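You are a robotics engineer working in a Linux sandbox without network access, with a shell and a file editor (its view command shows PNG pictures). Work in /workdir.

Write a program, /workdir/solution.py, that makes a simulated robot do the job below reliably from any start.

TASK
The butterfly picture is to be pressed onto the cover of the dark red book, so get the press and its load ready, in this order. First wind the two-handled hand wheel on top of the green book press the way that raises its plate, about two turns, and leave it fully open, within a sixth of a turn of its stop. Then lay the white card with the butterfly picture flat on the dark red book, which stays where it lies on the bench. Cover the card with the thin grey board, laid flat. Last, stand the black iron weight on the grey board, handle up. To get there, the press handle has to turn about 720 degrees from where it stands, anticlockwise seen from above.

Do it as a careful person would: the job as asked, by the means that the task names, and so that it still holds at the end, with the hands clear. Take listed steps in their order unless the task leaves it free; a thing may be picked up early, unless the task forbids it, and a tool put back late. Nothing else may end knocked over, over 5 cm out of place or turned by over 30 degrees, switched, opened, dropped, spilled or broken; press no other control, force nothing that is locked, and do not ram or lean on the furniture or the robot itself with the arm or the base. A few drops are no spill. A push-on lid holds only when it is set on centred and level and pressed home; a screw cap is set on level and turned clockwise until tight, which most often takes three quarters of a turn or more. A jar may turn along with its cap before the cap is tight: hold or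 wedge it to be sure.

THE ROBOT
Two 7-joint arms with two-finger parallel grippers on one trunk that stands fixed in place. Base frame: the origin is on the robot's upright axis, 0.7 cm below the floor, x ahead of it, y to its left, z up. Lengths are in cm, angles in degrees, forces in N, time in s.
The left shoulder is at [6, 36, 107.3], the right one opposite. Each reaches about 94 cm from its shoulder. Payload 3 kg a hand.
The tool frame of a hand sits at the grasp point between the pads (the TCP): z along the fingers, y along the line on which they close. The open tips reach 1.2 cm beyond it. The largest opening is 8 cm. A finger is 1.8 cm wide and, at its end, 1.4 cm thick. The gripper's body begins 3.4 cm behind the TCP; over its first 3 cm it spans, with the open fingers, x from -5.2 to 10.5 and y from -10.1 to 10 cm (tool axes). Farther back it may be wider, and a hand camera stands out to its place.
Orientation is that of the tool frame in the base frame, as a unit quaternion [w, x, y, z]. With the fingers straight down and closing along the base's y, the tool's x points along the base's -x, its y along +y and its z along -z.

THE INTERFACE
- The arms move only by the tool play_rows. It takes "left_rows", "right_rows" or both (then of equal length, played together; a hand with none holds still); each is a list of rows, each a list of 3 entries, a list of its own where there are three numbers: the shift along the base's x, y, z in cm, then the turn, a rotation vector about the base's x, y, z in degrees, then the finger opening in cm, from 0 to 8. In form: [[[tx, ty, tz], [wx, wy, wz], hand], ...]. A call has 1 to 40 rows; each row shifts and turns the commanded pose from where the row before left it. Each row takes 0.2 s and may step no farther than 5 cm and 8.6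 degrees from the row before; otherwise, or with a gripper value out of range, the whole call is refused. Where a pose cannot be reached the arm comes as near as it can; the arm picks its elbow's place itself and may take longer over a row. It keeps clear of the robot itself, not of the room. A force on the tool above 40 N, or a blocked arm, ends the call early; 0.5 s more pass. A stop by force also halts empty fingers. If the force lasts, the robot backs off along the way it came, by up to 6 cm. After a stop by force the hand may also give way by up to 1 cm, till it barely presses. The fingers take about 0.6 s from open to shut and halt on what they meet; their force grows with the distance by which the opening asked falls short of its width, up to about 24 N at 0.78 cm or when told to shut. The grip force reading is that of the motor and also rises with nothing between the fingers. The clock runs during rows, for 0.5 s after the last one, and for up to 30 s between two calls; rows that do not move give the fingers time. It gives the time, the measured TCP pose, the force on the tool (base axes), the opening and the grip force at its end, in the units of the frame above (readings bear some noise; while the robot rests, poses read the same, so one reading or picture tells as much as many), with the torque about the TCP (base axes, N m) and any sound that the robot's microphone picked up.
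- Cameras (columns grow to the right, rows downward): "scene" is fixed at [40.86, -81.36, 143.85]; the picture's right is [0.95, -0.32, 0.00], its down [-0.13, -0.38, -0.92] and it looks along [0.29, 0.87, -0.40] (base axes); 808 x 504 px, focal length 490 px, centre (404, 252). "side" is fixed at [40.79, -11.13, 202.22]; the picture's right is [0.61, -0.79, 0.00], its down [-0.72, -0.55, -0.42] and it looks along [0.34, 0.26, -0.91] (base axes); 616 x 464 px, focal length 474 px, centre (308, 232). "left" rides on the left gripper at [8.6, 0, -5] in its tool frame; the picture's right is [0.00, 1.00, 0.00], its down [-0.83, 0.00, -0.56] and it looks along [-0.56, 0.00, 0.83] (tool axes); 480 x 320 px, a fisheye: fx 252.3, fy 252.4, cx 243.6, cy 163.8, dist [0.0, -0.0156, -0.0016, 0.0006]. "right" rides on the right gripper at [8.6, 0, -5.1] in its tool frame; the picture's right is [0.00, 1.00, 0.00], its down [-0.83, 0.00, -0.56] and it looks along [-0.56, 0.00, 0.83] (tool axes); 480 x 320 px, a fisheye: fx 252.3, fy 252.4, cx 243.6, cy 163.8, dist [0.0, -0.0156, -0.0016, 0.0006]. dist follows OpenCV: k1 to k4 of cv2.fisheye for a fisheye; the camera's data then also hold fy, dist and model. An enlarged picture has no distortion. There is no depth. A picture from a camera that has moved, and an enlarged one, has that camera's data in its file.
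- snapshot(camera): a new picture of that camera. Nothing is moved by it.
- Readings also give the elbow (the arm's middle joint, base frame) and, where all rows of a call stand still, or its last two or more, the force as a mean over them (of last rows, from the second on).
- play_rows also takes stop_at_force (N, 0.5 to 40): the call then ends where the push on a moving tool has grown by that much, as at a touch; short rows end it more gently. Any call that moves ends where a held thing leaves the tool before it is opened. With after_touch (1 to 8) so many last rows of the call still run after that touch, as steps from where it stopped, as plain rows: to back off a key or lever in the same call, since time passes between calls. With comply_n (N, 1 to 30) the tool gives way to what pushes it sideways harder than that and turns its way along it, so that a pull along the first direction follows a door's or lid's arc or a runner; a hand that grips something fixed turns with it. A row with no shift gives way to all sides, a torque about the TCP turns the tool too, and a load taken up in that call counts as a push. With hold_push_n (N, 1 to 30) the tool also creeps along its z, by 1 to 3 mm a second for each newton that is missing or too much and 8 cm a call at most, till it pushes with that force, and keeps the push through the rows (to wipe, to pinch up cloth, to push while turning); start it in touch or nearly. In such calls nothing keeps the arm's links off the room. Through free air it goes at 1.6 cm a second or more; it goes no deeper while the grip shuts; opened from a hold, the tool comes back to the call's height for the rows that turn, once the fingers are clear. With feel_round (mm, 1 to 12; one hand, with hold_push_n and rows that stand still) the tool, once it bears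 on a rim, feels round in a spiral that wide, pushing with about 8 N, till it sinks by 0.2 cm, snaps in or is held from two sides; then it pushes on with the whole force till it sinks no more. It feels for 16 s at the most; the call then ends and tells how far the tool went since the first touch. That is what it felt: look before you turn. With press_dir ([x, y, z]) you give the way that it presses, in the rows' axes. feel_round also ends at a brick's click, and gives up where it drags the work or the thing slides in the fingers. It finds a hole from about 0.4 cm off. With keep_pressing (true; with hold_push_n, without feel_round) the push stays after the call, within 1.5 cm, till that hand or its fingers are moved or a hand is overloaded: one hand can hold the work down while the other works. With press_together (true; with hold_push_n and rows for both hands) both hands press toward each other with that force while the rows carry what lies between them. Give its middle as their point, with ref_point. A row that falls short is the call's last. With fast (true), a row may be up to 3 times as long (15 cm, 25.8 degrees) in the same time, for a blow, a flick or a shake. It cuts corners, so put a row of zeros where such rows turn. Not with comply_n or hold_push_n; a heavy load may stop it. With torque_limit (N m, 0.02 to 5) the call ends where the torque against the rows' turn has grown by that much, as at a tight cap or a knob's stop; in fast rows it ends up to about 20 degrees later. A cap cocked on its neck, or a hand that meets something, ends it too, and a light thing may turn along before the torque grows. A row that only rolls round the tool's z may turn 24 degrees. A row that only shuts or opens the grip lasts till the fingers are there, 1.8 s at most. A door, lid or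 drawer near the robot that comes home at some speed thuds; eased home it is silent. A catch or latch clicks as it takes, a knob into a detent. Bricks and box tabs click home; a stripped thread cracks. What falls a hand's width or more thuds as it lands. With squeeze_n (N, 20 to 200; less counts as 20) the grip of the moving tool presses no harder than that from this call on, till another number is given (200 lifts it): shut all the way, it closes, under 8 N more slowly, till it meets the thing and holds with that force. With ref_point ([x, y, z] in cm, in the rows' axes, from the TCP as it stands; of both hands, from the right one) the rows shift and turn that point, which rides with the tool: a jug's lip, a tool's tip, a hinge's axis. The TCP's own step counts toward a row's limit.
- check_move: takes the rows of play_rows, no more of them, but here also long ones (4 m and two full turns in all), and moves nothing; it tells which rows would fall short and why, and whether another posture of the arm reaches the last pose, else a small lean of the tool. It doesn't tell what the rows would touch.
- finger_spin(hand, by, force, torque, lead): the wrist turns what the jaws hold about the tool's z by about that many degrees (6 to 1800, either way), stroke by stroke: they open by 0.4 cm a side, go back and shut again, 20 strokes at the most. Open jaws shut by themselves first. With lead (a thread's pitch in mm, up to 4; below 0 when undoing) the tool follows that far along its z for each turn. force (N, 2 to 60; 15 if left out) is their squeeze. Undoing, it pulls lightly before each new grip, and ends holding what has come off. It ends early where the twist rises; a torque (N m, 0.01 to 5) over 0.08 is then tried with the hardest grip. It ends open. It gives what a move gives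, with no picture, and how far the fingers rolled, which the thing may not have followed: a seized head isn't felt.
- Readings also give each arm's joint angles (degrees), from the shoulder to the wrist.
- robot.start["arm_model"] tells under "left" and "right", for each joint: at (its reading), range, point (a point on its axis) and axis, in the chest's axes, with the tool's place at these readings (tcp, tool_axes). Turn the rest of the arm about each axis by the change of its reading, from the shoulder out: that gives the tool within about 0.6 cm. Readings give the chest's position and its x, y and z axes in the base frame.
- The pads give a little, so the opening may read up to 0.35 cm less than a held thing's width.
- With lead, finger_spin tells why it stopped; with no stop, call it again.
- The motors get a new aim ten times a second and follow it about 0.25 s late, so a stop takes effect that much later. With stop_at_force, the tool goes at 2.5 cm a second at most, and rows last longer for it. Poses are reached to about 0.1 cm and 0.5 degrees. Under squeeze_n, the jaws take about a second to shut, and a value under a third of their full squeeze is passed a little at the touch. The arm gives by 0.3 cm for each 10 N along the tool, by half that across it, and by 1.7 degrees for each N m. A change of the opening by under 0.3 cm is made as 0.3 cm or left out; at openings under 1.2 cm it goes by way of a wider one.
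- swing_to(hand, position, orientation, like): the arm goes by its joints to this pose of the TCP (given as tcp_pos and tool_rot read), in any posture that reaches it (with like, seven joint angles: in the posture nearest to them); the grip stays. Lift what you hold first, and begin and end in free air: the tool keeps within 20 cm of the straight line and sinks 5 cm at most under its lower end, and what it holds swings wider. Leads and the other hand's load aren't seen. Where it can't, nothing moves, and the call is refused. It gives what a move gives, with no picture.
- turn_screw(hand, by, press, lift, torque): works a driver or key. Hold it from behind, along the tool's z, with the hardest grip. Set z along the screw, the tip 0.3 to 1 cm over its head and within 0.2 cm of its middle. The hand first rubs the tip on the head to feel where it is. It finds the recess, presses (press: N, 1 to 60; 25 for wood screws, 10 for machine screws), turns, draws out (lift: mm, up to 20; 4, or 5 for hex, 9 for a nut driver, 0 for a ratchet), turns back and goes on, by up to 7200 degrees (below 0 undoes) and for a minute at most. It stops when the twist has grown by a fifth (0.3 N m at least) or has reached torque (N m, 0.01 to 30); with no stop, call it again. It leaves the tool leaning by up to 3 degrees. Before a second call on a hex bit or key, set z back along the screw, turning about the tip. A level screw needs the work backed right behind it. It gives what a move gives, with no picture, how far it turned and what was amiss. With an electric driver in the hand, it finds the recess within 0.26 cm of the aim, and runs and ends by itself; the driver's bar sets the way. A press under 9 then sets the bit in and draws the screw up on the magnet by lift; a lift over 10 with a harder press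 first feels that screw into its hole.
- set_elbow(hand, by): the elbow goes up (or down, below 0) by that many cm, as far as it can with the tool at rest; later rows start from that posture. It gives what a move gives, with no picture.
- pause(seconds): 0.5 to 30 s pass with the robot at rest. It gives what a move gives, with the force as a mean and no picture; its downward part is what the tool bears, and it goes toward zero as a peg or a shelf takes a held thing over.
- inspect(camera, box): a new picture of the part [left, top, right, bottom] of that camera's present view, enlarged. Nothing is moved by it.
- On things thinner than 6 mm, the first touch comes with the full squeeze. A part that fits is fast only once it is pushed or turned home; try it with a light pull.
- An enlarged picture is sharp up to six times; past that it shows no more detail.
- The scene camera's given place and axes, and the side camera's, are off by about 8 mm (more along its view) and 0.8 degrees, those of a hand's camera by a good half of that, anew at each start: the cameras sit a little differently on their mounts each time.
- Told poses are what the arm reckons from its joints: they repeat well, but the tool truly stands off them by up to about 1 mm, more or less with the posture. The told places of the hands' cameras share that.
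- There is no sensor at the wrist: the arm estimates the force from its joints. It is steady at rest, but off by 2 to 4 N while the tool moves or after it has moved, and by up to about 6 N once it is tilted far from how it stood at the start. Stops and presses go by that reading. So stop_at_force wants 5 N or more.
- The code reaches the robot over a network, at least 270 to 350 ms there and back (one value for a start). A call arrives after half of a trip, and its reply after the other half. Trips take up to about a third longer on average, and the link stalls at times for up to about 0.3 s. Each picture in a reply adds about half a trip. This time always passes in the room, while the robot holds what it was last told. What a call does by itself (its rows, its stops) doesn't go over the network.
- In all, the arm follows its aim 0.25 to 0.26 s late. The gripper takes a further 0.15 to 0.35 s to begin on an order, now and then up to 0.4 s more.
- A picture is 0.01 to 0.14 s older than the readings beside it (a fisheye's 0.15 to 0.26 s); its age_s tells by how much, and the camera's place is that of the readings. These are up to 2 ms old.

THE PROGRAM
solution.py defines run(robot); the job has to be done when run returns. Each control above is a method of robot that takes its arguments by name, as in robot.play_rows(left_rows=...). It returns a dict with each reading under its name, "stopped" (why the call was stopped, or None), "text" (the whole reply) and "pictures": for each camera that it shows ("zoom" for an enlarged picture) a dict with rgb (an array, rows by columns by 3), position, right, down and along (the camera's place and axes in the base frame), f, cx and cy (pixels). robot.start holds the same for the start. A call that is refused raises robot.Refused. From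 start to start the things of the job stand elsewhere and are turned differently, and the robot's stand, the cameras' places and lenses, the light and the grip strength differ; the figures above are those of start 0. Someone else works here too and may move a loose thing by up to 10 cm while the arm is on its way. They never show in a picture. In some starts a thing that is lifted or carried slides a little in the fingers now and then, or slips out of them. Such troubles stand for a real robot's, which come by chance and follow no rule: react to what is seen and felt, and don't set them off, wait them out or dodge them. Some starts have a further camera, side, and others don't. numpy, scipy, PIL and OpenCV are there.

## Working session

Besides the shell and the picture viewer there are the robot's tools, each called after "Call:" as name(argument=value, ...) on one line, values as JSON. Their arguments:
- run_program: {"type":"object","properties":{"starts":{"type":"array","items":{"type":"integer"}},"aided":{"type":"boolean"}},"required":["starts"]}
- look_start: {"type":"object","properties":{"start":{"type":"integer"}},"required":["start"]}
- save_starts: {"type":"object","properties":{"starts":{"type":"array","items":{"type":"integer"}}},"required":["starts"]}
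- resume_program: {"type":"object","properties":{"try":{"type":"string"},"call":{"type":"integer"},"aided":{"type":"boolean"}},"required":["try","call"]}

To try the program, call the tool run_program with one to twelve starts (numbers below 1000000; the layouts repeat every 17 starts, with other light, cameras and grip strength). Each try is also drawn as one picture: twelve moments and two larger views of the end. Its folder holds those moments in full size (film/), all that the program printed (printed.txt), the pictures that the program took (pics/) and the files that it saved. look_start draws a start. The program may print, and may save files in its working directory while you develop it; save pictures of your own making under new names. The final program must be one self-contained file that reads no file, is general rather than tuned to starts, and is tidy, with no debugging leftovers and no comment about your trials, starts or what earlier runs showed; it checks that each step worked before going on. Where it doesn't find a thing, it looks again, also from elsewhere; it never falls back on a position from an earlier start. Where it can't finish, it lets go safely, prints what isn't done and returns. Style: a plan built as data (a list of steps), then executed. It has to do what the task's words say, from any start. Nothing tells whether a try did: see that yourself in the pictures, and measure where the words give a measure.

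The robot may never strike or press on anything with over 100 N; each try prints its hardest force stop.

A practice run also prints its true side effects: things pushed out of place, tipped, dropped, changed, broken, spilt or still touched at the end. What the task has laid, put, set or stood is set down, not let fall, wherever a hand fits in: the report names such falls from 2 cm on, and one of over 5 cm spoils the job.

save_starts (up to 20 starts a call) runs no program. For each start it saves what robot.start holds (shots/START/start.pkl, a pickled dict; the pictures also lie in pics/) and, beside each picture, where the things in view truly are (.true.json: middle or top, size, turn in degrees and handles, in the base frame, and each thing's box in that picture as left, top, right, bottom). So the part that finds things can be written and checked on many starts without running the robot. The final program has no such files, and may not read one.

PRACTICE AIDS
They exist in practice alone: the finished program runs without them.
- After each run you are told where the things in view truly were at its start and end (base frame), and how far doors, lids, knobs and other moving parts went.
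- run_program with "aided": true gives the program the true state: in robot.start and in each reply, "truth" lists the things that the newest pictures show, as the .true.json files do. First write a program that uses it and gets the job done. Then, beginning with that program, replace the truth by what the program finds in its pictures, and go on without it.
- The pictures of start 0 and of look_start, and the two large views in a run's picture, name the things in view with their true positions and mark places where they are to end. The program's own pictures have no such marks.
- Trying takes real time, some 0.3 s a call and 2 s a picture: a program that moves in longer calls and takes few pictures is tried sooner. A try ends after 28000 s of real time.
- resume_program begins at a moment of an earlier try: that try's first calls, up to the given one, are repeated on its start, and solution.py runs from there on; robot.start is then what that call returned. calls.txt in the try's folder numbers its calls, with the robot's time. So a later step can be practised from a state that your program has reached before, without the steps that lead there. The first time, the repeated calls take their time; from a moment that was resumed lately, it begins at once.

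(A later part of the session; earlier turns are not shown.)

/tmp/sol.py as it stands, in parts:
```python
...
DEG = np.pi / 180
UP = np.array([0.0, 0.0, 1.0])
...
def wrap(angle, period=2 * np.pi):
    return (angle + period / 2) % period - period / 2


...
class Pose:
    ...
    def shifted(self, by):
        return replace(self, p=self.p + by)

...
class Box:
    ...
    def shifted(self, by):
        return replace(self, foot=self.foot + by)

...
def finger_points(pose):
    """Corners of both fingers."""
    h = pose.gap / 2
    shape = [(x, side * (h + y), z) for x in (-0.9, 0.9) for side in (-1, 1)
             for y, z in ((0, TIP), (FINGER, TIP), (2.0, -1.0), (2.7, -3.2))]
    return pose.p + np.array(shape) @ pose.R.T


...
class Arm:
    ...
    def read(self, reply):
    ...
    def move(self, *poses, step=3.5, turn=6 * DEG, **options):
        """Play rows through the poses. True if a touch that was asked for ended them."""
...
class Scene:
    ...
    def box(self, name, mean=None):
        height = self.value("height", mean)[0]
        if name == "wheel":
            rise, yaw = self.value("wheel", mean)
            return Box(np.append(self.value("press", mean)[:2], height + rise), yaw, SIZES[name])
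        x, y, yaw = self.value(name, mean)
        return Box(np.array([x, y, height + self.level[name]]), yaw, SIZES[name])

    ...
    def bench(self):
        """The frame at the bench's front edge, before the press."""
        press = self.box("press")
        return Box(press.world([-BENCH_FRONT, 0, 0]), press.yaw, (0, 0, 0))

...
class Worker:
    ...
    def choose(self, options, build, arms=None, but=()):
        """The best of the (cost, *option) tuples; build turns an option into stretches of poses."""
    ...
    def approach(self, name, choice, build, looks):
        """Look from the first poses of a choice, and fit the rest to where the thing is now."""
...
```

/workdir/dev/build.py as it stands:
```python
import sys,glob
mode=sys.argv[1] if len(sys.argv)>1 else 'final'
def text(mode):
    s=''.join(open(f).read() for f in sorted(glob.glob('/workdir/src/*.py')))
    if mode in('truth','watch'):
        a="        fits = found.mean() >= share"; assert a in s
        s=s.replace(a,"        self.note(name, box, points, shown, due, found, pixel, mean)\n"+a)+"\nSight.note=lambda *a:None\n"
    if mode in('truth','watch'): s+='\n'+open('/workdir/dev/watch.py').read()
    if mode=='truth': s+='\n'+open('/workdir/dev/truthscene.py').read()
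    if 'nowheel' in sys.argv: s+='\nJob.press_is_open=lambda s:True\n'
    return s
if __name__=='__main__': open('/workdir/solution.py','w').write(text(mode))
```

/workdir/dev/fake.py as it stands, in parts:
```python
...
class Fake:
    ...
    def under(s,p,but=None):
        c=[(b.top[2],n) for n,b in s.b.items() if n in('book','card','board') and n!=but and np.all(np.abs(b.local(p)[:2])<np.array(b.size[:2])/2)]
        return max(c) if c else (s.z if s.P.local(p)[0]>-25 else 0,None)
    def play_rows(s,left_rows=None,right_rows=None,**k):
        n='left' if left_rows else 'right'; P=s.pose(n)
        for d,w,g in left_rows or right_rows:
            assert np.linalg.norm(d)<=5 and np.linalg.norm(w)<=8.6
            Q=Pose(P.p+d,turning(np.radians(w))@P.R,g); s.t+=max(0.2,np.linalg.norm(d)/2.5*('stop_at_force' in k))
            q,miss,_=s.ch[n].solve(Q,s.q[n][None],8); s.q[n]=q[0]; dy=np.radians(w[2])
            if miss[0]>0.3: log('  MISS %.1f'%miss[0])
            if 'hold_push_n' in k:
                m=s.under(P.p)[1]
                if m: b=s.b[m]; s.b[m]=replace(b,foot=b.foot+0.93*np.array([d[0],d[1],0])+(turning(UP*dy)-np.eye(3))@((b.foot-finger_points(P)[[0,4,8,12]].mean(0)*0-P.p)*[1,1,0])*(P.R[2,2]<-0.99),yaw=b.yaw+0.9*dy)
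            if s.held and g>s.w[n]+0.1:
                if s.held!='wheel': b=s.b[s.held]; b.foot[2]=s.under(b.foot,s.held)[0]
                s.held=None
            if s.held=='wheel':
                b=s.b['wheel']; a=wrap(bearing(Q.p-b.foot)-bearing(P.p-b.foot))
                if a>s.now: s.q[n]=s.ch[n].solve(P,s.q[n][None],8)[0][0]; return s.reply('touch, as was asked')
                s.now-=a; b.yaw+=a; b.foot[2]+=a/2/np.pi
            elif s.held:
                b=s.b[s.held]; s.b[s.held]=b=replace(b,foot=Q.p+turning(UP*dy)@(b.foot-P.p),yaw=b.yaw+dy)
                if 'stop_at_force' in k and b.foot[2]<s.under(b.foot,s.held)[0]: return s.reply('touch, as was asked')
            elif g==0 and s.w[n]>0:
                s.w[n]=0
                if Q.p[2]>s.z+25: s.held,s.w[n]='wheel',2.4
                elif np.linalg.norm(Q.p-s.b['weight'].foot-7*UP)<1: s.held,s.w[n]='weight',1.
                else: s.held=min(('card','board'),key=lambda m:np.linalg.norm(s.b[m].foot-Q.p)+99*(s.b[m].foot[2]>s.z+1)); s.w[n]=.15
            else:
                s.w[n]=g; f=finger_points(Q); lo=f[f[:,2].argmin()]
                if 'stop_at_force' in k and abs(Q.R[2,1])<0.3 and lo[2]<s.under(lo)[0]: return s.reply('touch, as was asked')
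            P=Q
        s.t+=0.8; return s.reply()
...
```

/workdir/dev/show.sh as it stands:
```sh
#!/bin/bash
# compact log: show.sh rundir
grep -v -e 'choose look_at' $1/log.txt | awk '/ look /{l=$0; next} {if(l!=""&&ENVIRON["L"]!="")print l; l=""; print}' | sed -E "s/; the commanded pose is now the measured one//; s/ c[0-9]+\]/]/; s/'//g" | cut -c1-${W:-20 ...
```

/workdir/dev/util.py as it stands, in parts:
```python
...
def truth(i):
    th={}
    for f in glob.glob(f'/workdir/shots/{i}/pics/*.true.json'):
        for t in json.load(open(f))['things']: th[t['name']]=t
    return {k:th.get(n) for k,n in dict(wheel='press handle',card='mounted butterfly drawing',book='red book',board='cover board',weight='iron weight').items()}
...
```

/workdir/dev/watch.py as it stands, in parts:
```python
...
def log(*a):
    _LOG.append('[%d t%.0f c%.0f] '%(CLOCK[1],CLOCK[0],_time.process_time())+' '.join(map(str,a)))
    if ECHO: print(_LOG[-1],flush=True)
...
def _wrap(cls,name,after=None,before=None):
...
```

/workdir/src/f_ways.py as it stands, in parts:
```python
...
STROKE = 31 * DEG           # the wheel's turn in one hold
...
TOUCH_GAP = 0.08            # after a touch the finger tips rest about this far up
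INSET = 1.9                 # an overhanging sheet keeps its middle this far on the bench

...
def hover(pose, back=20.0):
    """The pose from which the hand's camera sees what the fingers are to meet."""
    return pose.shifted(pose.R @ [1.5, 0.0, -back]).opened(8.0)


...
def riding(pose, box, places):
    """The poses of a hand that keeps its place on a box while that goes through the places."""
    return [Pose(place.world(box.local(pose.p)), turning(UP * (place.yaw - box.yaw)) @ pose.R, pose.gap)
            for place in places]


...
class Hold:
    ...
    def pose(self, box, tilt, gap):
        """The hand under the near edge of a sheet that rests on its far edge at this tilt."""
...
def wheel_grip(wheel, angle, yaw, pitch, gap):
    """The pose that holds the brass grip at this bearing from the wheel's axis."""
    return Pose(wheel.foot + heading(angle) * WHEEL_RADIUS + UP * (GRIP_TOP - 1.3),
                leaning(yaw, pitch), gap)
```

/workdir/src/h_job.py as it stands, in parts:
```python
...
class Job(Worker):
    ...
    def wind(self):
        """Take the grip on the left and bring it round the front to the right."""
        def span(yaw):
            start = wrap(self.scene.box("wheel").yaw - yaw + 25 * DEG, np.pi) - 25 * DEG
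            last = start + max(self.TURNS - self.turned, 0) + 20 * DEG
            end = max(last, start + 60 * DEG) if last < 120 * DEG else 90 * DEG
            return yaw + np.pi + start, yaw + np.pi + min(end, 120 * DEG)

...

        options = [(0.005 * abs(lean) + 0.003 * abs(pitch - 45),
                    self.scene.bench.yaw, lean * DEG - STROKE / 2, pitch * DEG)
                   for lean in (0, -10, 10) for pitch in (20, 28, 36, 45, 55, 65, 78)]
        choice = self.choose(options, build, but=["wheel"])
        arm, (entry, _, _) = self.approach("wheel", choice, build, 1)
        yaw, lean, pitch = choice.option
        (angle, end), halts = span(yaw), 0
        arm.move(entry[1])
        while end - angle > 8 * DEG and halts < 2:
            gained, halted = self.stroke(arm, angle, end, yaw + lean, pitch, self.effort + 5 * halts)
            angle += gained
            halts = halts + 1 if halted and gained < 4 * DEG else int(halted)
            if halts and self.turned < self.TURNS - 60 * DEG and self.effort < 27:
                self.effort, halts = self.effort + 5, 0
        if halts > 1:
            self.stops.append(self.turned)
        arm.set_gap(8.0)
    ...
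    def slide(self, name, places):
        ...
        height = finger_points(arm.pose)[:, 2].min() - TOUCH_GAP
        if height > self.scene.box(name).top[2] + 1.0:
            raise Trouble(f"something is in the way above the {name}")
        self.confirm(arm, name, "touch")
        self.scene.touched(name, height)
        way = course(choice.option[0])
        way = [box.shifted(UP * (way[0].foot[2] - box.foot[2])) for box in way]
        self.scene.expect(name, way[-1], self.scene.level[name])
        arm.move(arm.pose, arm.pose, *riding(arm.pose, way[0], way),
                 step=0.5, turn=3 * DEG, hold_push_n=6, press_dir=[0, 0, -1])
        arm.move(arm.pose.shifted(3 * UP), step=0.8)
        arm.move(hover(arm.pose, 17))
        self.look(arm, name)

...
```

```bash
cd /workdir && for s in 14 24 25; do echo == $s; W=210 dev/show.sh runs/018_start$s | grep -v "choose wind\|stroke turned\|touched" ; done; grep -h "TRUE\|MISSED" runs/018*/log.txt
```

```text
== 14
[168 t380]  choose transfer_way (0.52, left, swing 72, (1.90 -8.27 0.00 45.0) Hold(q0 a2.5 s0 r1) 0.00)
[168 t380] slide card (6.03 -8.27 0.00 89.9) -> (1.90 -8.27 0.00 45.0)
[168 t380]  choose slide (0.54, left, , 0.50 0.00 0.49 1.57 1 6.50)
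[177 t421]  choose transfer_way None
[177 t421]  choose transfer_way (0.60, left, swing 77, (1.90 -8.16 0.00 45.0) Hold(q0 a2.5 s0 r1) 0.00)
[177 t421] slide card (3.47 -8.16 0.00 74.0) -> (1.90 -8.16 0.00 45.0)
[177 t421]  choose slide (0.87, left, swing 28, 1.00 1.00 0.49 1.57 1 6.50)
[187 t455]  choose transfer_way (-0.34, left, swing 122, None Hold(q0 a2.5 s-15 r1) 0.00)
[187 t455]  choose transfer_way (0.71, left, swing 96, (1.90 -8.35 0.00 45.0) Hold(q0 a2.5 s0 r1) 0.00)
[187 t455] slide card (1.94 -8.35 0.00 48.0) -> (1.90 -8.35 0.00 45.0)
[187 t455]  choose slide (1.00, left, , 1.00 1.00 0.75 1.57 1 6.50)
[191 t467]   STOP play_rows stopped in row 13 (left hand): the force on the tool passed its limit at 40 N (the readings are from after the stop); the commanded pose is now the me
[191 t467] TROUBLE lay stopped in row 13 (left hand): the force on the tool passed its limit at 40 N (the readings are from after the stop)
[198 t481]  choose transfer_way None
[198 t481]  choose transfer_way (0.71, left, swing 95, (1.90 -8.35 0.00 45.0) Hold(q0 a2.5 s0 r1) 0.00)
[198 t481] slide card (1.97 -8.35 0.00 47.8) -> (1.90 -8.35 0.00 45.0)
[198 t481]  choose slide (1.00, left, , 1.00 1.00 0.75 1.57 1 6.50)
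[204 t495]   STOP play_rows stopped in row 5 (left hand): the force on the tool passed its limit at 40 N (the readings are from after the stop); the commanded pose is now the mea
[204 t495] TROUBLE lay stopped in row 5 (left hand): the force on the tool passed its limit at 40 N (the readings are from after the stop)
[211 t510]  choose transfer_way (-0.33, left, swing 121, None Hold(q0 a2.5 s-15 r1) 0.00)
[211 t510]  choose transfer_way (0.71, left, swing 94, (1.90 -8.33 0.00 45.0) Hold(q0 a2.5 s0 r1) 0.00)
[211 t510] slide card (1.98 -8.33 0.00 48.0) -> (1.90 -8.33 0.00 45.0)
[211 t510]  choose slide (1.00, left, , 1.00 1.00 0.75 1.57 1 6.50)
[220 t529]  choose transfer_way (0.73, left, swing 96, None Hold(q0 a2.5 s0 r1) 0.00)
[220 t529] transfer card
[229 t555]  carried card 0.14 20.9 [ 2.6 -0.5 -1.8] to (15.41 -29.26 3.40 -0.2)
[233 t563] slide card (16.22 -29.53 3.40 -1.6) -> (16.90 -29.27 3.40 -0.2)
[233 t563]  choose slide (0.97, left, , 1.00 0.00 0.75 1.57 1 6.50)
[239 t577]   STOP play_rows stopped in row 5 (left hand): the force on the tool passed its limit at 41 N (the readings are from after the stop); the commanded pose is now the mea
[239 t577] TROUBLE lay stopped in row 5 (left hand): the force on the tool passed its limit at 41 N (the readings are from after the stop)
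[246 t591] slide card (16.23 -29.48 3.40 -1.4) -> (16.91 -29.30 3.40 -0.1)
[246 t591]  choose slide (0.97, left, , 1.00 0.00 0.75 1.57 1 6.50)
[255 t605]  choose transfer_way (0.95, left, , (1.90 -47.76 0.00 -21.7) Hold(q0 a-1.4 s0 r1) 0)
[255 t605] slide board (14.97 -47.76 0.00 -21.7) -> (1.90 -47.76 0.00 -21.7)
[255 t605]  choose slide (1.00, left, , 1.00 1.00 0.75 1.57 1 6.50)
[264 t629]  choose transfer_way (0.95, left, , None Hold(q0 a-1.4 s0 r1) 0)
[264 t629] transfer board
[271 t655]  carried board 0.25 20.6 [ 3.2  0.8 -3.5] to (16.55 -29.43 3.55 -1.1)
[275 t664] slide board (16.97 -29.41 3.55 -0.3) -> (16.55 -29.43 3.55 -1.1)
[275 t664]  choose slide (0.97, left, , 1.00 0.00 0.75 1.57 1 6.50)
[284 t682] slide board (16.83 -29.37 3.55 -0.6) -> (16.55 -29.43 3.55 -1.1)
[284 t682]  choose slide (0.97, left, , 1.00 0.00 0.75 1.57 1 6.50)
[295 t698] stand
[295 t698]  choose stand (0.83, left, , -0.32 1.05 1 -0.07)
[302 t719]  carried weight 1.01 21.2 [  0.2   0.6 -13. ] to (16.59 -29.44 3.80 -0.7)
[310 t735] TRUE card[0.42 0.16 3.4 ]-1/0 board[0.07 0.07 0.2 ]0/0 weight[ 0.07 -0.07  0.2 ]0/0 wheel 0.0
[310 t735] end
== 24
[26 t45]   swing err 45
[170 t397]  choose transfer_way (0.28, left, swing 55, (1.90 -15.63 0.00 45.0) Hold(q2 a2.5 s0 r1) 3.14)
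[170 t397] slide card (6.07 -8.63 0.00 90.0) -> (1.90 -15.63 0.00 45.0)
[170 t397]  choose slide (0.53, left, , 0.50 0.00 0.52 1.57 1 6.50)
[179 t436]  choose transfer_way None
[179 t436]  choose transfer_way (0.30, left, swing 57, (1.90 -14.92 0.00 45.0) Hold(q2 a2.5 s0 r1) 3.14)
[179 t436] slide card (4.63 -11.92 0.00 76.5) -> (2.90 -11.92 0.00 76.5) (1.90 -14.92 0.00 45.0)
[179 t436]  choose slide (1.00, left, , 1.00 1.00 0.52 1.57 1 6.50)
[188 t470]  choose transfer_way (-0.00, left, swing 74, None Hold(q2 a2.5 s-15 r1) 4.71)
[188 t470]  choose transfer_way (0.49, left, swing 61, (1.90 -14.96 0.00 45.0) Hold(q2 a2.5 s0 r1) 3.14)
[188 t470] slide card (2.24 -14.96 0.00 52.0) -> (1.90 -14.96 0.00 45.0)
[188 t470]  choose slide (0.99, left, , 1.00 1.00 0.78 1.57 1 6.50)
[197 t494]  choose transfer_way (-0.47, left, swing 79, None Hold(q2 a2.5 s-15 r1) 4.71)
[197 t494]  choose transfer_way (0.51, left, swing 66, (1.90 -15.08 0.00 45.0) Hold(q2 a2.5 s0 r1) 3.14)
[197 t494] slide card (2.01 -15.08 0.00 48.5) -> (1.90 -15.08 0.00 45.0)
[197 t494]  choose slide (1.00, left, , 1.00 1.00 0.78 1.57 1 6.50)
[206 t515]  choose transfer_way (0.55, left, swing 65, None Hold(q2 a2.5 s0 r1) 3.14)
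[206 t515] transfer card
[215 t542]  carried card 0.15 42.7 [-0.6 -1.9 -0.1] to (15.54 -29.60 3.40 0.1)
[221 t555]  choose transfer_way (0.98, left, , (1.90 -50.21 0.00 -9.6) Hold(q0 a-0.6 s0 r1) 3.14)
[221 t555] slide board (22.52 -50.21 0.00 -9.6) -> (1.90 -50.21 0.00 -9.6)
[221 t555]  choose slide (1.00, left, , 1.00 1.00 0.78 1.57 1 6.50)
[227 t569]   STOP play_rows stopped in row 3 (left hand): the force on the tool passed its limit at 40 N (the readings are from after the stop); the commanded pose is now the mea
[227 t569] TROUBLE lay stopped in row 3 (left hand): the force on the tool passed its limit at 40 N (the readings are from after the stop)
[234 t584]  choose transfer_way (0.98, left, , (1.90 -50.30 0.00 -9.7) Hold(q0 a-0.6 s0 r1) 3.14)
[234 t584] slide board (22.81 -50.30 0.00 -9.7) -> (1.90 -50.30 0.00 -9.7)
[234 t584]  choose slide (1.00, left, , 1.00 1.00 0.78 1.57 1 6.50)
[244 t612]  choose transfer_way (0.98, left, , None Hold(q0 a-0.6 s0 r1) 3.14)
[244 t612] transfer board
[251 t638]  carried board 0.24 43.1 [-0.9 -0.8 -0.5] to (16.53 -29.72 3.55 -0.6)
[255 t647] slide board (17.04 -29.72 3.55 0.8) -> (16.52 -29.72 3.55 -0.6)
[255 t647]  choose slide (0.97, left, , 1.00 0.00 0.78 1.57 1 6.50)
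[264 t664] stand
[264 t664]  choose stand (0.67, left, swing 71, 1.58 1.31 -1 1.06)
[273 t681]   STOP play_rows stopped in row 6 (left hand): the held thing left the tool
[273 t681] TROUBLE stand stopped in row 6 (left hand): the held thing left the tool
[273 t681] TROUBLE stand stopped in row 6 (left hand): the held thing left the tool
[280 t698] stand
[280 t698]  choose stand (0.69, left, swing 69, 1.37 1.31 -1 1.11)
[289 t718]  carried weight 0.97 42.7 [  1.5   0.4 -13.5] to (16.71 -29.74 3.80 -1.3)
[296 t732] TRUE card[0.57 0.14 3.4 ]-1/0 board[0.28 0.   0.1 ]1/0 weight[0.07 0.07 0.3 ]-1/0 wheel 0.0
[296 t732] end
== 25
[168 t394]  choose transfer_way None
[168 t394]  choose transfer_way (0.36, left, swing 85, (1.90 -23.94 0.00 -89.9) Hold(q1 a0.0 s15 r1) 4.71)
[168 t394] slide card (4.28 -10.94 0.00 -89.9) -> (1.90 -23.94 0.00 -89.9)
[168 t394]  choose slide (0.96, left, , 1.00 1.00 0.91 1.57 1 6.50)
[177 t424]  choose transfer_way (0.15, left, swing 85, None Hold(q1 a-0.0 s15 r1) 4.71)
[177 t424]  choose transfer_way (0.73, left, swing 82, (1.90 -25.53 0.00 89.7) Hold(q1 a-0.0 s15 r1) 4.71)
[177 t424] slide card (2.22 -22.53 0.00 89.7) -> (1.90 -25.53 0.00 89.7)
[177 t424]  choose slide (1.00, left, , 1.00 1.00 0.91 1.57 1 6.50)
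[186 t448]  choose transfer_way (0.72, left, swing 86, None Hold(q1 a-0.0 s15 r1) 4.71)
[186 t448] transfer card
[195 t472]  carried card 0.15 40.7 [-1.2 -1.6 -3.7] to (18.26 -30.35 3.40 -80.6)
[199 t480] slide card (18.76 -30.34 3.40 -81.1) -> (22.18 -29.71 3.40 -80.6)
[199 t480]  choose slide (0.91, left, , 1.00 0.00 1.43 1.57 1 6.50)
[208 t500] slide card (21.33 -29.71 3.40 -80.6) -> (22.17 -29.70 3.40 -80.7)
[208 t500]  choose slide (0.91, left, , 1.00 0.00 1.43 1.57 1 6.50)
[219 t518]  choose transfer_way (0.51, left, swing 52, (1.90 -47.19 0.00 -45.0) Hold(q1 a2.5 s-15 r1) 0)
[219 t518] slide board (7.27 -50.19 0.00 -13.1) -> (1.90 -47.19 0.00 -45.0)
[219 t518]  choose slide (1.00, left, , 1.00 1.00 0.64 1.57 1 6.50)
[228 t544]  choose transfer_way None
[228 t544]  choose transfer_way (0.69, left, swing 43, (1.90 -47.30 0.00 -45.0) Hold(q1 a2.5 s-15 r1) 0)
[228 t544] slide board (2.09 -47.30 0.00 -40.4) -> (1.90 -47.30 0.00 -45.0)
[228 t544]  choose slide (1.00, left, , 1.00 1.00 0.91 1.57 1 6.50)
[237 t564]  choose transfer_way (0.71, left, swing 43, None Hold(q1 a2.5 s-15 r1) 0)
[237 t564] transfer board
[245 t587]  carried board 0.25 40.4 [ 0.1 -2.  -1.3] to (19.07 -30.13 3.55 -80.6)
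[249 t595] slide board (20.43 -29.53 3.55 -85.9) -> (22.03 -29.64 3.55 -80.6)
[249 t595]  choose slide (0.71, left, swing 126, 1.00 0.00 1.43 1.57 1 6.50)
[252 t602]   swing err 10
[261 t617] stand
[261 t617]  choose stand (0.80, left, , 0.87 1.31 -1 -1.32)
[268 t631]   STOP play_rows stopped in row 6 (left hand): the held thing left the tool
[268 t631] TROUBLE stand stopped in row 6 (left hand): the held thing left the tool
[268 t631] TROUBLE stand stopped in row 6 (left hand): the held thing left the tool
[275 t647] stand
[275 t647]  choose stand (0.83, left, , 0.82 1.31 -1 -1.10)
[282 t664]  carried weight 0.95 41.0 [  1.6  -3.7 -12.8] to (22.03 -29.54 3.80 -81.5)
[288 t677] TRUE card[0.17 0.1  3.4 ]-90/0 board[ 0.14 -0.04  0.1 ]0/0 weight[ 0.05 -0.09  0.3 ]-1/0 wheel 0.0
[288 t677] end
[247 t602 c24] TRUE card[-0.1 -0.1  3.4]-90/0 board[0.11 0.3  0.2 ]0/0 weight[0.  0.1 0.2]0/0 wheel 0.0
[258 t604 c21] TRUE card[ 0.39 -0.13  3.4 ]-90/0 board[-0.1   0.01  0.1 ]0/0 weight[-0.1   0.01  0.3 ]1/0 wheel 0.0
[138 t314 c7] TRUE card[ 11.76 -18.55   0.  ]85/0 board[-36.09 -10.73   0.  ]0/0 weight[-1.76 19.19  0.  ]-45/0 wheel 181.0
[310 t735 c60] TRUE card[0.42 0.16 3.4 ]-1/0 board[0.07 0.07 0.2 ]0/0 weight[ 0.07 -0.07  0.2 ]0/0 wheel 0.0
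[234 t569 c25] TRUE card[0.4  0.03 3.4 ]-90/0 board[-0.19 -0.12  0.2 ]2/0 weight[-0.11  0.09  0.2 ]-1/0 wheel 0.0
[231 t565 c27] TRUE card[-0.61 -0.04  3.4 ]89/0 board[-0.09  0.11  0.1 ]0/0 weight[-0.08  0.21  0.3 ]1/0 wheel 0.0
[231 t568 c21] TRUE card[ 0.51 -0.05  3.4 ]90/0 board[0.1  0.01 0.2 ]1/0 weight[0.  0.  0.2]0/0 wheel 0.0
[296 t732 c65] TRUE card[0.57 0.14 3.4 ]-1/0 board[0.28 0.   0.1 ]1/0 weight[0.07 0.07 0.3 ]-1/0 wheel 0.0
[288 t677 c41] TRUE card[0.17 0.1  3.4 ]-90/0 board[ 0.14 -0.04  0.1 ]0/0 weight[ 0.05 -0.09  0.3 ]-1/0 wheel 0.0
[134 t296 c7] TRUE card[ 10.86 -21.08   0.  ]90/0 board[-42.56  -3.57   0.  ]-88/0 weight[-15.36  -6.89   0.  ]-30/0 wheel 181.3
[249 t591 c19] TRUE card[ 0.42 -0.16  3.4 ]-90/0 board[0.  0.  0.2]1/0 weight[-0.01  0.1   0.2 ]0/0 wheel 0.0
[241 t579 c16] TRUE card[0.11 0.09 3.4 ]-90/0 board[-0.11 -0.09  0.1 ]-0/0 weight[ 0.2  -0.02  0.2 ]0/0 wheel 0.0
```

```bash
cd /workdir && for s in 3 12 5 16; do echo == $s; W=210 dev/show.sh runs/018_start$s | grep "choose wind\|stroke turned" | head -8; done
```

```text
== 3
[19 t34]  choose wind (0.78, left, swing 50, -0.11 -0.10 0.63)
[50 t111] stroke turned 180 effort 12 [] 30:[-4 -3  2]2.5 31:[-5 -3  2]2.5 31:[ 4 -2  4]2.5 31:[2 0 2]2.5 31:[ 6 -2  2]2.5 27:[2 0 1]2.5
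[50 t111]  choose wind (0.76, left, swing 68, -0.11 -0.10 0.63)
[82 t189] stroke turned 362 effort 12 [] 31:[-4 -4  2]2.5 30:[-7 -2  4]2.5 31:[ 0 -1 -1]2.5 30:[1 1 4]2.5 30:[1 1 5]2.5 29:[ 2 -3 -3]2.5
[82 t189]  choose wind (0.76, left, swing 68, -0.11 -0.10 0.63)
[114 t264] stroke turned 543 effort 12 [] 30:[-4 -5  1]2.5 30:[-5 -2  1]2.5 31:[0 0 2]2.5 31:[2 2 1]2.5 31:[4 1 3]2.5 29:[5 0 2]2.5
[114 t264]  choose wind None
[116 t267]  choose wind None
== 12
[21 t40]  choose wind (0.78, left, swing 47, -0.09 -0.10 0.63)
[52 t120] stroke turned 179 effort 12 [] 31:[ 0 -6 -1]2.5 31:[ 0 -6  2]2.5 30:[-3 -5  1]2.5 31:[ 0 -4 -2]2.5 30:[ 0 -4  2]2.5 26:[-2 -6  0]2.5
[52 t120]  choose wind (0.77, left, swing 66, -0.09 -0.10 0.63)
[84 t200] stroke turned 358 effort 12 [] 31:[-4 -5  0]2.5 31:[-2 -2 -1]2.5 31:[-3 -5  0]2.5 30:[-1 -5  2]2.5 30:[-1 -6  0]2.5 27:[-1 -8  0]2.5
[84 t200]  choose wind (0.76, left, swing 74, -0.09 -0.10 0.63)
[116 t279] stroke turned 538 effort 12 [] 31:[-3 -6  2]2.5 30:[-1 -5  4]2.5 31:[-2 -5 -1]2.5 31:[-2 -5  2]2.5 30:[ 1 -7 -1]2.5 27:[ 2 -7 -1]2.5
[116 t279]  choose wind None
[118 t282]  choose wind None
== 5
[22 t44]  choose wind (0.71, left, swing 105, -0.09 -0.10 0.79)
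[56 t134] stroke turned 180 effort 12 [] 31:[-6 -3 -2]2.5 30:[ 1 -4  2]2.5 30:[-4 -2 -2]2.5 31:[ 6 -4  0]2.5 30:[ 2 -4  0]2.5 28:[ 2 -7  0]2.5
[56 t134]  choose wind (0.79, left, swing 73, -0.09 -0.10 0.79)
[88 t213] stroke turned 361 effort 12 [] 31:[ 0 -2  0]2.5 30:[ 1 -3  0]2.5 30:[ 3 -2  0]2.5 31:[ 1 -1  0]2.5 31:[ 2 -5  0]2.5 29:[ 0 -6  1]2.5
[88 t213]  choose wind (0.79, left, swing 73, -0.09 -0.10 0.79)
[120 t291] stroke turned 543 effort 12 [] 31:[-1 -1  1]2.5 31:[ 1 -2  1]2.5 31:[ 3 -1  0]2.5 31:[ 5 -2  0]2.5 31:[ 3 -3  1]2.5 27:[ 3 -4  0]2.5
[120 t291]  choose wind (0.79, left, swing 70, -0.09 -0.10 0.79)
[156 t382] stroke turned 726 effort 12 [725.86] 31:[ 0 -3  0]2.5 31:[ 2 -1  1]2.5 31:[ 2 -2  1]2.5 30:[ 3 -4  3]2.5 31:[ 0 -5 -1]2.5 30:[ 0 -5  0]2.5 -0:[2 0 1]2.5
== 16
[18 t34]  choose wind (0.82, left, swing 38, 0.01 -0.10 0.79)
[53 t120] stroke turned 181 effort 17 [] 30:[-3 -2  0]2.5 30:[ 2 -5 -1]2.5 11:[ 3 -1 -3]2.5 30:[ 5 -5 -1]2.5 30:[-1 -6 -2]2.5 30:[ 2 -7  0]2.5 18:[-2 -6 -1]2.5
[53 t120]  choose wind (0.79, left, swing 71, 0.01 -0.10 0.79)
[85 t196] stroke turned 362 effort 17 [] 31:[-1 -3  1]2.5 31:[-1 -2 -2]2.5 31:[ 4 -3 -1]2.5 30:[-1 -4 -1]2.5 31:[ 2 -6 -1]2.5 28:[-2 -5 -1]2.5
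[85 t196]  choose wind (0.80, left, swing 56, 0.01 -0.10 0.79)
[116 t274] stroke turned 543 effort 17 [] 31:[ 2 -1 -1]2.5 30:[ 3 -4 -1]2.5 30:[ 4 -2 -2]2.5 31:[ 3 -3  1]2.5 31:[-2 -3 -5]2.5 28:[-1 -5  1]2.5
[116 t274]  choose wind (0.80, left, swing 56, 0.01 -0.10 0.79)
[155 t368] stroke turned 728 effort 17 [727.95] 31:[ 5 -2 -7]2.5 31:[-1 -3  1]2.5 31:[ 2 -4  1]2.5 30:[ 0 -5 -1]2.5 31:[ 4 -5  0]2.5 30:[-5 -8 -5]2.5 1:[ 1 -2  1]2.5 0:[ 0 -3 -1]2.5
```

```bash
cd /workdir && sed -n '268,282p' runs/018_start24/calls.txt | cut -c1-400; echo; sed -n '186,192p' runs/018_start14/calls.txt | cut -c1-600; ls runs/018_start24 runs/018_start24/pics | head -60; L=1 W=260 dev/show.sh runs/018_start24 | tail -16
```

```text
268 671.2 s snapshot
269 673.8 s play_rows
270 674.1 s snapshot
271 677.3 s play_rows
272 679.2 s play_rows
273 680.9 s play_rows
274 682.3 s pause
275 684.2 s play_rows
276 686.7 s play_rows
277 692.3 s play_rows
278 694.4 s play_rows
279 697.6 s play_rows
280 698.0 s snapshot
281 700.6 s swing_to
282 702.5 s swing_to

186 455.1 s play_rows
187 455.4 s snapshot
188 460.9 s play_rows
189 461.2 s snapshot
190 463.7 s play_rows
191 467.0 s play_rows
192 468.3 s pause
runs/018_start24:
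calls.txt
film
film.png
log.txt
looks.pkl
pics
printed.txt
solution.py

runs/018_start24/pics:
000_left.json
000_left.png
000_right.json
000_right.png
000_scene.json
000_scene.png
000_side.json
000_side.png
001_left.json
001_left.png
002_right.json
002_right.png
009_right.json
009_right.png
015_right.json
015_right.png
020_right.json
020_right.png
030_left.json
030_left.png
040_left.json
040_left.png
043_left.json
043_left.png
048_left.json
048_left.png
051_left.json
051_left.png
094_left.json
094_left.png
134_left.json
134_left.png
171_left.json
171_left.png
209_left.json
209_left.png
212_left.json
212_left.png
215_left.json
215_left.png
219_left.json
219_left.png
222_left.json
222_left.png
225_left.json
225_left.png
229_left.json
229_left.png
232_left.json
[260 t658]  touched board -0.06
[264 t664]  look left board(16.73 -29.75 3.55 -0.1)e[0.01 -0.08 0.04 -0.2] book(17.01 -29.59 0.00 0.1)e[0.00 -0.07 -0.01 -0.1] weight(35.37 -32.81 0.00 -60.7)e[0.09 -0.10 -0.01 0.2]
[264 t664] stand
[264 t664]  choose stand (0.67, left, swing 71, 1.58 1.31 -1 1.06)
[270 t674]  look left weight(35.31 -32.77 0.00 -60.8)e[0.02 -0.10 -0.00 0.1]
[273 t681]   STOP play_rows stopped in row 6 (left hand): the held thing left the tool
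[273 t681] TROUBLE stand stopped in row 6 (left hand): the held thing left the tool
[273 t681] TROUBLE stand stopped in row 6 (left hand): the held thing left the tool
[280 t698]  look left book(17.00 -29.59 0.00 0.0)e[-0.01 -0.07 -0.00 -0.1] weight(34.90 -32.64 0.00 -63.4)e[0.04 -0.11 -0.00 1.4]
[280 t698] stand
[280 t698]  choose stand (0.69, left, swing 69, 1.37 1.31 -1 1.11)
[286 t707]  look left weight(34.85 -32.63 0.00 -64.6)e[-0.01 -0.14 -0.00 0.3]
[289 t718]  carried weight 0.97 42.7 [  1.5   0.4 -13.5] to (16.71 -29.74 3.80 -1.3)
[294 t727]  look left board(16.71 -29.74 3.55 -0.1)e[-0.01 -0.07 0.05 -0.2] book(17.00 -29.60 0.00 0.0)e[-0.01 -0.07 -0.00 -0.1] weight(16.77 -29.55 3.80 -1.1)e[-0.10 -0.00 -0.00 -0.3]
[296 t732] TRUE card[0.57 0.14 3.4 ]-1/0 board[0.28 0.   0.1 ]1/0 weight[0.07 0.07 0.3 ]-1/0 wheel 0.0
[296 t732] end
```

```bash
cd /workdir && python - <<'E'
s=open('src/h_job.py').read()
old=s[s.index("        def span(yaw):"):s.index("        arm.move(entry[1])\n        while end")]
new='''        def span(reach):
            start = wrap(self.scene.box("wheel").yaw - yaw + 25 * DEG, np.pi) - 25 * DEG
            last = start + max(self.TURNS - self.turned, 0) + 20 * DEG
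            end = max(last, start + 60 * DEG) if last < 120 * DEG else 90 * DEG
            return yaw + np.pi + start, yaw + np.pi + min(end, max(reach, start + STROKE))

        def build(reach, lean, pitch):
            start, end = span(reach)
            arc = [wheel_grip(self.scene.box("wheel"), angle + sweep, yaw + lean + sweep, pitch, 8.0)
                   for angle in np.linspace(start, end - STROKE, 4) for sweep in (0, STROKE)]
            return [hover(arc[0], 16), hover(arc[0], 6)], arc, [hover(arc[-1], 16)]

        yaw = self.scene.bench.yaw
        options = [(0.005 * abs(lean) + 0.003 * abs(pitch - 45) + cost,
                    reach * DEG, lean * DEG - STROKE / 2, pitch * DEG)
                   for reach, cost in ((110, 0.0), (100, 0.03), (90, 0.25), (78, 0.4))
                   for lean in (0, -10, 10) for pitch in (20, 28, 36, 45, 55, 65, 78)]
        choice = self.choose(options, build, but=["wheel"])
        arm, (entry, _, _) = self.approach("wheel", choice, build, 1)
        reach, lean, pitch = choice.option
        (angle, end), halts = span(reach), 0
'''
s=s.replace(old,new)
old=s[s.index("        arm.move(arm.pose, arm.pose, *riding"):s.index("        arm.move(arm.pose.shifted(3 * UP), step=0.8)")]
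new='''        arm.move(*riding(arm.pose.shifted(-BEAR * UP), way[0], way[:1] + way), step=0.5, turn=3 * DEG)
'''
s=s.replace(old,new)
open('src/h_job.py','w').write(s)
s=open('src/f_ways.py').read()
s=s.replace("INSET = 1.9 ","BEAR = 0.32                 # sent this far below a touch, they press with about 8 N\nINSET = 1.9 ")
open('src/f_ways.py','w').write(s)
s=open('dev/watch.py').read()
s=s.replace("_F=[]\n","_wrap(Arm,'move',after=lambda s,r,*p,**k:k.get('step')==0.5 and log(' dragged',s.force,'z %.2f'%(s.pose.p[2]-p[-1].p[2])))\n_F=[]\n")
open('dev/watch.py','w').write(s)
E
export OMP_NUM_THREADS=1; python dev/build.py watch nowheel; cd dev; python fake.py 0 3 12 20 2>&1 | tail; grep "wind\|stroke" /tmp/f/log_0_3.txt | cut -c1-150; python - <<'E'
from util import truth
for i in (3,20,7,24,8,25,1,18,0,17): print(i,i%17,truth(i)['wheel']['pivot'],truth(i)['card']['centre'],truth(i)['weight']['centre'])
E
```

```text
3 cpu 63 t 557 calls 332 slides 20 swings 5 miss 0 min score 0.65 ['Not done: lay the card on the book; cover the card with the board; stand the weight on the board; take the hands clear']
12 cpu 63 t 553 calls 333 slides 20 swings 4 miss 0 min score 0.4 ['Not done: lay the card on the book; cover the card with the board; stand the weight on the board; take the hands clear']
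20 cpu 60 t 577 calls 345 slides 20 swings 6 miss 0 min score 0.4 ['Not done: lay the card on the book; cover the card with the board; stand the weight on the board; take the hands clear']
[18 t31 c1]  choose wind ('0.77', 'left', 'swing 64', '1.92 -0.10 0.63')
[50 t101 c1] stroke turned 180 effort 12 [] 31:[0 0 0]2.4 31:[0 0 0]2.4 31:[0 0 0]2.4 31:[0 0 0]2.4 31:[0 0 0]2.4 25:[0 0 0]2.4
[50 t101 c2]  choose wind ('0.77', 'left', 'swing 56', '1.92 -0.10 0.63')
[81 t168 c2] stroke turned 360 effort 12 [] 31:[0 0 0]2.4 31:[0 0 0]2.4 31:[0 0 0]2.4 31:[0 0 0]2.4 31:[0 0 0]2.4 25:[0 0 0]2.4
[81 t168 c2]  choose wind ('0.77', 'left', 'swing 56', '1.92 -0.10 0.63')
[112 t235 c3] stroke turned 540 effort 12 [] 31:[0 0 0]2.4 31:[0 0 0]2.4 31:[0 0 0]2.4 31:[0 0 0]2.4 31:[0 0 0]2.4 25:[0 0 0]2.4
[112 t235 c3]  choose wind ('0.65', 'left', 'swing 113', '1.75 -0.10 0.35')
[148 t312 c3] stroke turned 720 effort 12 [719.67] 31:[0 0 0]2.4 31:[0 0 0]2.4 31:[0 0 0]2.4 31:[0 0 0]2.4 31:[0 0 0]2.4 25:[0 0 0]2.4 -0:[0 0 0]2.4
3 3 [87.1, 13.3, 112.1] [67.4, 7.4, 82.7] [82.3, -29.5, 86.4]
20 3 [87.1, 13.3, 112.1] [67.4, 7.4, 82.7] [82.3, -29.5, 86.4]
7 7 [44.5, 78.4, 111.9] [37.2, 58.9, 82.5] [75.0, 62.5, 86.2]
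24 7 [44.5, 78.4, 111.9] [37.2, 58.9, 82.5] [75.0, 62.5, 86.2]
8 8 [37.6, 79.5, 112.4] [33.5, 56.4, 83.0] [75.8, 56.9, 86.7]
25 8 [37.6, 79.5, 112.4] [33.5, 56.4, 83.0] [75.8, 56.9, 86.7]
1 1 [81.9, 15.7, 112.0] [62.5, 6.2, 82.6] [90.8, -21.6, 86.4]
18 1 [81.9, 15.7, 112.0] [62.5, 6.2, 82.6] [90.8, -21.6, 86.4]
0 0 [83.0, 26.0, 112.2] [64.0, 18.7, 82.7] [80.7, -24.8, 86.5]
17 0 [83.0, 26.0, 112.2] [64.0, 18.7, 82.7] [80.7, -24.8, 86.5]
```

```bash
cd /workdir && python - <<'E'
s=open('dev/fake.py').read()
s=s.replace("if 'hold_push_n' in k:","if not k and not s.held and abs(P.R[2,1])<0.3 and finger_points(P)[:,2].min()<s.under(P.p)[0]-0.3 and abs(d[2])<0.1:")
open('dev/fake.py','w').write(s)
E
export OMP_NUM_THREADS=1; cd dev; python fake.py 0 3 12 2>&1 | tail
```

```text
3 cpu 20 t 492 calls 239 slides 5 swings 8 miss 0 min score 0.64 []
12 cpu 11 t 475 calls 227 slides 4 swings 4 miss 0 min score 0.4 []
```

Call:
run_program(starts=[14,24,25,4], aided=true)

```text
start 14: the program ran to its end; ended at 315 s after 132 calls; force stops 0; side effects: none; picture: runs/019_start14/film.png
truly, at the start (base frame, cm): press handle middle [51.2, 73.4, 108.4], turned to 720.0 degrees (shut 0.0, open 2340.0); mounted butterfly drawing middle [42.9, 54.5, 81.1], turned 133.0 degrees; red book middle [65.2, 46.5, 82.7], turned 133.0 degrees; cover board middle [76.1, 31.7, 81.1], turned -69.0 degrees; iron weight middle [93.7, 39.0, 84.9], turned 46.0 degrees
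truly, at the end (base frame, cm): press handle middle [51.2, 73.4, 108.4], turned to 720.0 degrees (shut 0.0, open 2340.0); mounted butterfly drawing middle [65.1, 46.3, 84.5], turned 42.0 degrees; red book middle [65.2, 46.5, 82.7], turned 133.0 degrees; cover board middle [65.1, 46.4, 84.7], turned -48.0 degrees; iron weight middle [65.2, 46.2, 88.6], turned 42.0 degrees
truly, parts that move: press handle turns from 0 (shut) to 2340 (open) degrees: 720 at the start, 720 to 720 on the way, 720 at the end; press platen slides from 0 (shut) to 65 (open) mm: 20 at the start, 20 to 20 on the way, 20 at the end; left bench drawer slides from 0 (shut) to 320 (open) mm: 40.1 at the start, 40.1 to 40.1 on the way, 40.1 at the end; right bench drawer slides from 0 (shut) to 320 (open) mm: 0 at the start, 0 to 0 on the way, 0 at the end
Done: find the press and its load
Done: wind the press fully open
Done: lay the card on the book
Done: cover the card with the board
Done: stand the weight on the board
Done: take the hands clear

start 24: the program ran to its end; ended at 325 s after 133 calls; force stops 0; side effects: none; picture: runs/019_start24/film.png
truly, at the start (base frame, cm): press handle middle [44.5, 78.4, 109.7], turned to 720.0 degrees (shut 0.0, open 2340.0); mounted butterfly drawing middle [37.2, 58.9, 82.5], turned 135.0 degrees; red book middle [59.8, 51.8, 84.1], turned 135.0 degrees; cover board middle [78.2, 41.1, 82.5], turned -55.0 degrees; iron weight middle [75.0, 62.5, 86.2], turned 164.0 degrees
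truly, at the end (base frame, cm): press handle middle [44.5, 78.4, 109.7], turned to 720.0 degrees (shut 0.0, open 2340.0); mounted butterfly drawing middle [59.7, 51.5, 85.8], turned 44.0 degrees; red book middle [59.8, 51.8, 84.1], turned 135.0 degrees; cover board middle [59.8, 51.6, 86.0], turned -45.0 degrees; iron weight middle [59.7, 51.6, 90.0], turned -136.0 degrees
truly, parts that move: press handle turns from 0 (shut) to 2340 (open) degrees: 720 at the start, 720 to 720 on the way, 720 at the end; press platen slides from 0 (shut) to 65 (open) mm: 20 at the start, 20 to 20 on the way, 20 at the end; left bench drawer slides from 0 (shut) to 320 (open) mm: 0 at the start, 0 to 0 on the way, 0 at the end; right bench drawer slides from 0 (shut) to 320 (open) mm: 0 at the start, 0 to 0 on the way, 0 at the end
Done: find the press and its load
Done: wind the press fully open
Done: lay the card on the book
Done: cover the card with the board
Done: stand the weight on the board
Done: take the hands clear

start 25: the program ran to its end; ended at 585 s after 277 calls; force stops 1, the hardest at 40 N; side effects: none; picture: runs/019_start25/film.png
truly, at the start (base frame, cm): press handle middle [37.6, 79.5, 110.2], turned to 720.0 degrees (shut 0.0, open 2340.0); mounted butterfly drawing middle [33.5, 56.4, 83.0], turned 142.0 degrees; red book middle [59.2, 59.0, 84.6], turned 151.0 degrees; cover board middle [66.0, 34.6, 83.0], turned 129.0 degrees; iron weight middle [75.8, 56.9, 86.7], turned -134.0 degrees
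truly, at the end (base frame, cm): press handle middle [37.6, 79.5, 110.2], turned to 720.0 degrees (shut 0.0, open 2340.0); mounted butterfly drawing middle [59.1, 58.8, 86.4], turned 151.0 degrees; red book middle [59.2, 59.0, 84.6], turned 151.0 degrees; cover board middle [59.1, 58.8, 86.6], turned 61.0 degrees; iron weight middle [59.1, 59.0, 90.5], turned 150.0 degrees
truly, parts that move: press handle turns from 0 (shut) to 2340 (open) degrees: 720 at the start, 720 to 720 on the way, 720 at the end; press platen slides from 0 (shut) to 65 (open) mm: 20 at the start, 20 to 20 on the way, 20 at the end; left bench drawer slides from 0 (shut) to 320 (open) mm: 47.4 at the start, 47.4 to 47.4 on the way, 47.4 at the end; right bench drawer slides from 0 (shut) to 320 (open) mm: 0 at the start, 0 to 0 on the way, 0 at the end
Done: find the press and its load
Done: wind the press fully open
Done: lay the card on the book
cover the card with the board: the board is not seen where it was
cover the card with the board: the way to the board is no longer free
cover the card with the board: stopped in row 11 (left hand): the force on the tool passed its limit at 40 N (the readings are from after the stop); the commanded pose is now the measured one
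cover the card with the board: the way to the board is no longer free
cover the card with the board: the way to the board is no longer free
Done: cover the card with the board
Done: stand the weight on the board
Done: take the hands clear

start 4: the program ran to its end; ended at 248 s after 103 calls; force stops 0; side effects: none; picture: runs/019_start4/film.png
truly, at the start (base frame, cm): press handle middle [86.8, 20.7, 108.8], turned to 720.0 degrees (shut 0.0, open 2340.0); mounted butterfly drawing middle [67.2, 13.7, 81.5], turned 86.0 degrees; red book middle [76.6, -8.1, 83.1], turned 86.0 degrees; cover board middle [73.8, -26.9, 81.6], turned -176.0 degrees; iron weight middle [88.1, -30.2, 85.3], turned -68.0 degrees
truly, at the end (base frame, cm): press handle middle [86.8, 20.7, 108.8], turned to 720.0 degrees (shut 0.0, open 2340.0); mounted butterfly drawing middle [76.2, -8.1, 84.9], turned 86.0 degrees; red book middle [76.6, -8.1, 83.1], turned 86.0 degrees; cover board middle [76.2, -8.1, 85.1], turned 175.0 degrees; iron weight middle [76.2, -7.9, 89.0], turned -95.0 degrees
truly, parts that move: press handle turns from 0 (shut) to 2340 (open) degrees: 720 at the start, 720 to 720 on the way, 720 at the end; press platen slides from 0 (shut) to 65 (open) mm: 20 at the start, 20 to 20 on the way, 20 at the end; left bench drawer slides from 0 (shut) to 320 (open) mm: 0 at the start, 0 to 0 on the way, 0 at the end; right bench drawer slides from 0 (shut) to 320 (open) mm: 0 at the start, 0 to 0 on the way, 0 at the end
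Done: find the press and its load
Done: wind the press fully open
Done: lay the card on the book
Done: cover the card with the board
Done: stand the weight on the board
Done: take the hands clear
```

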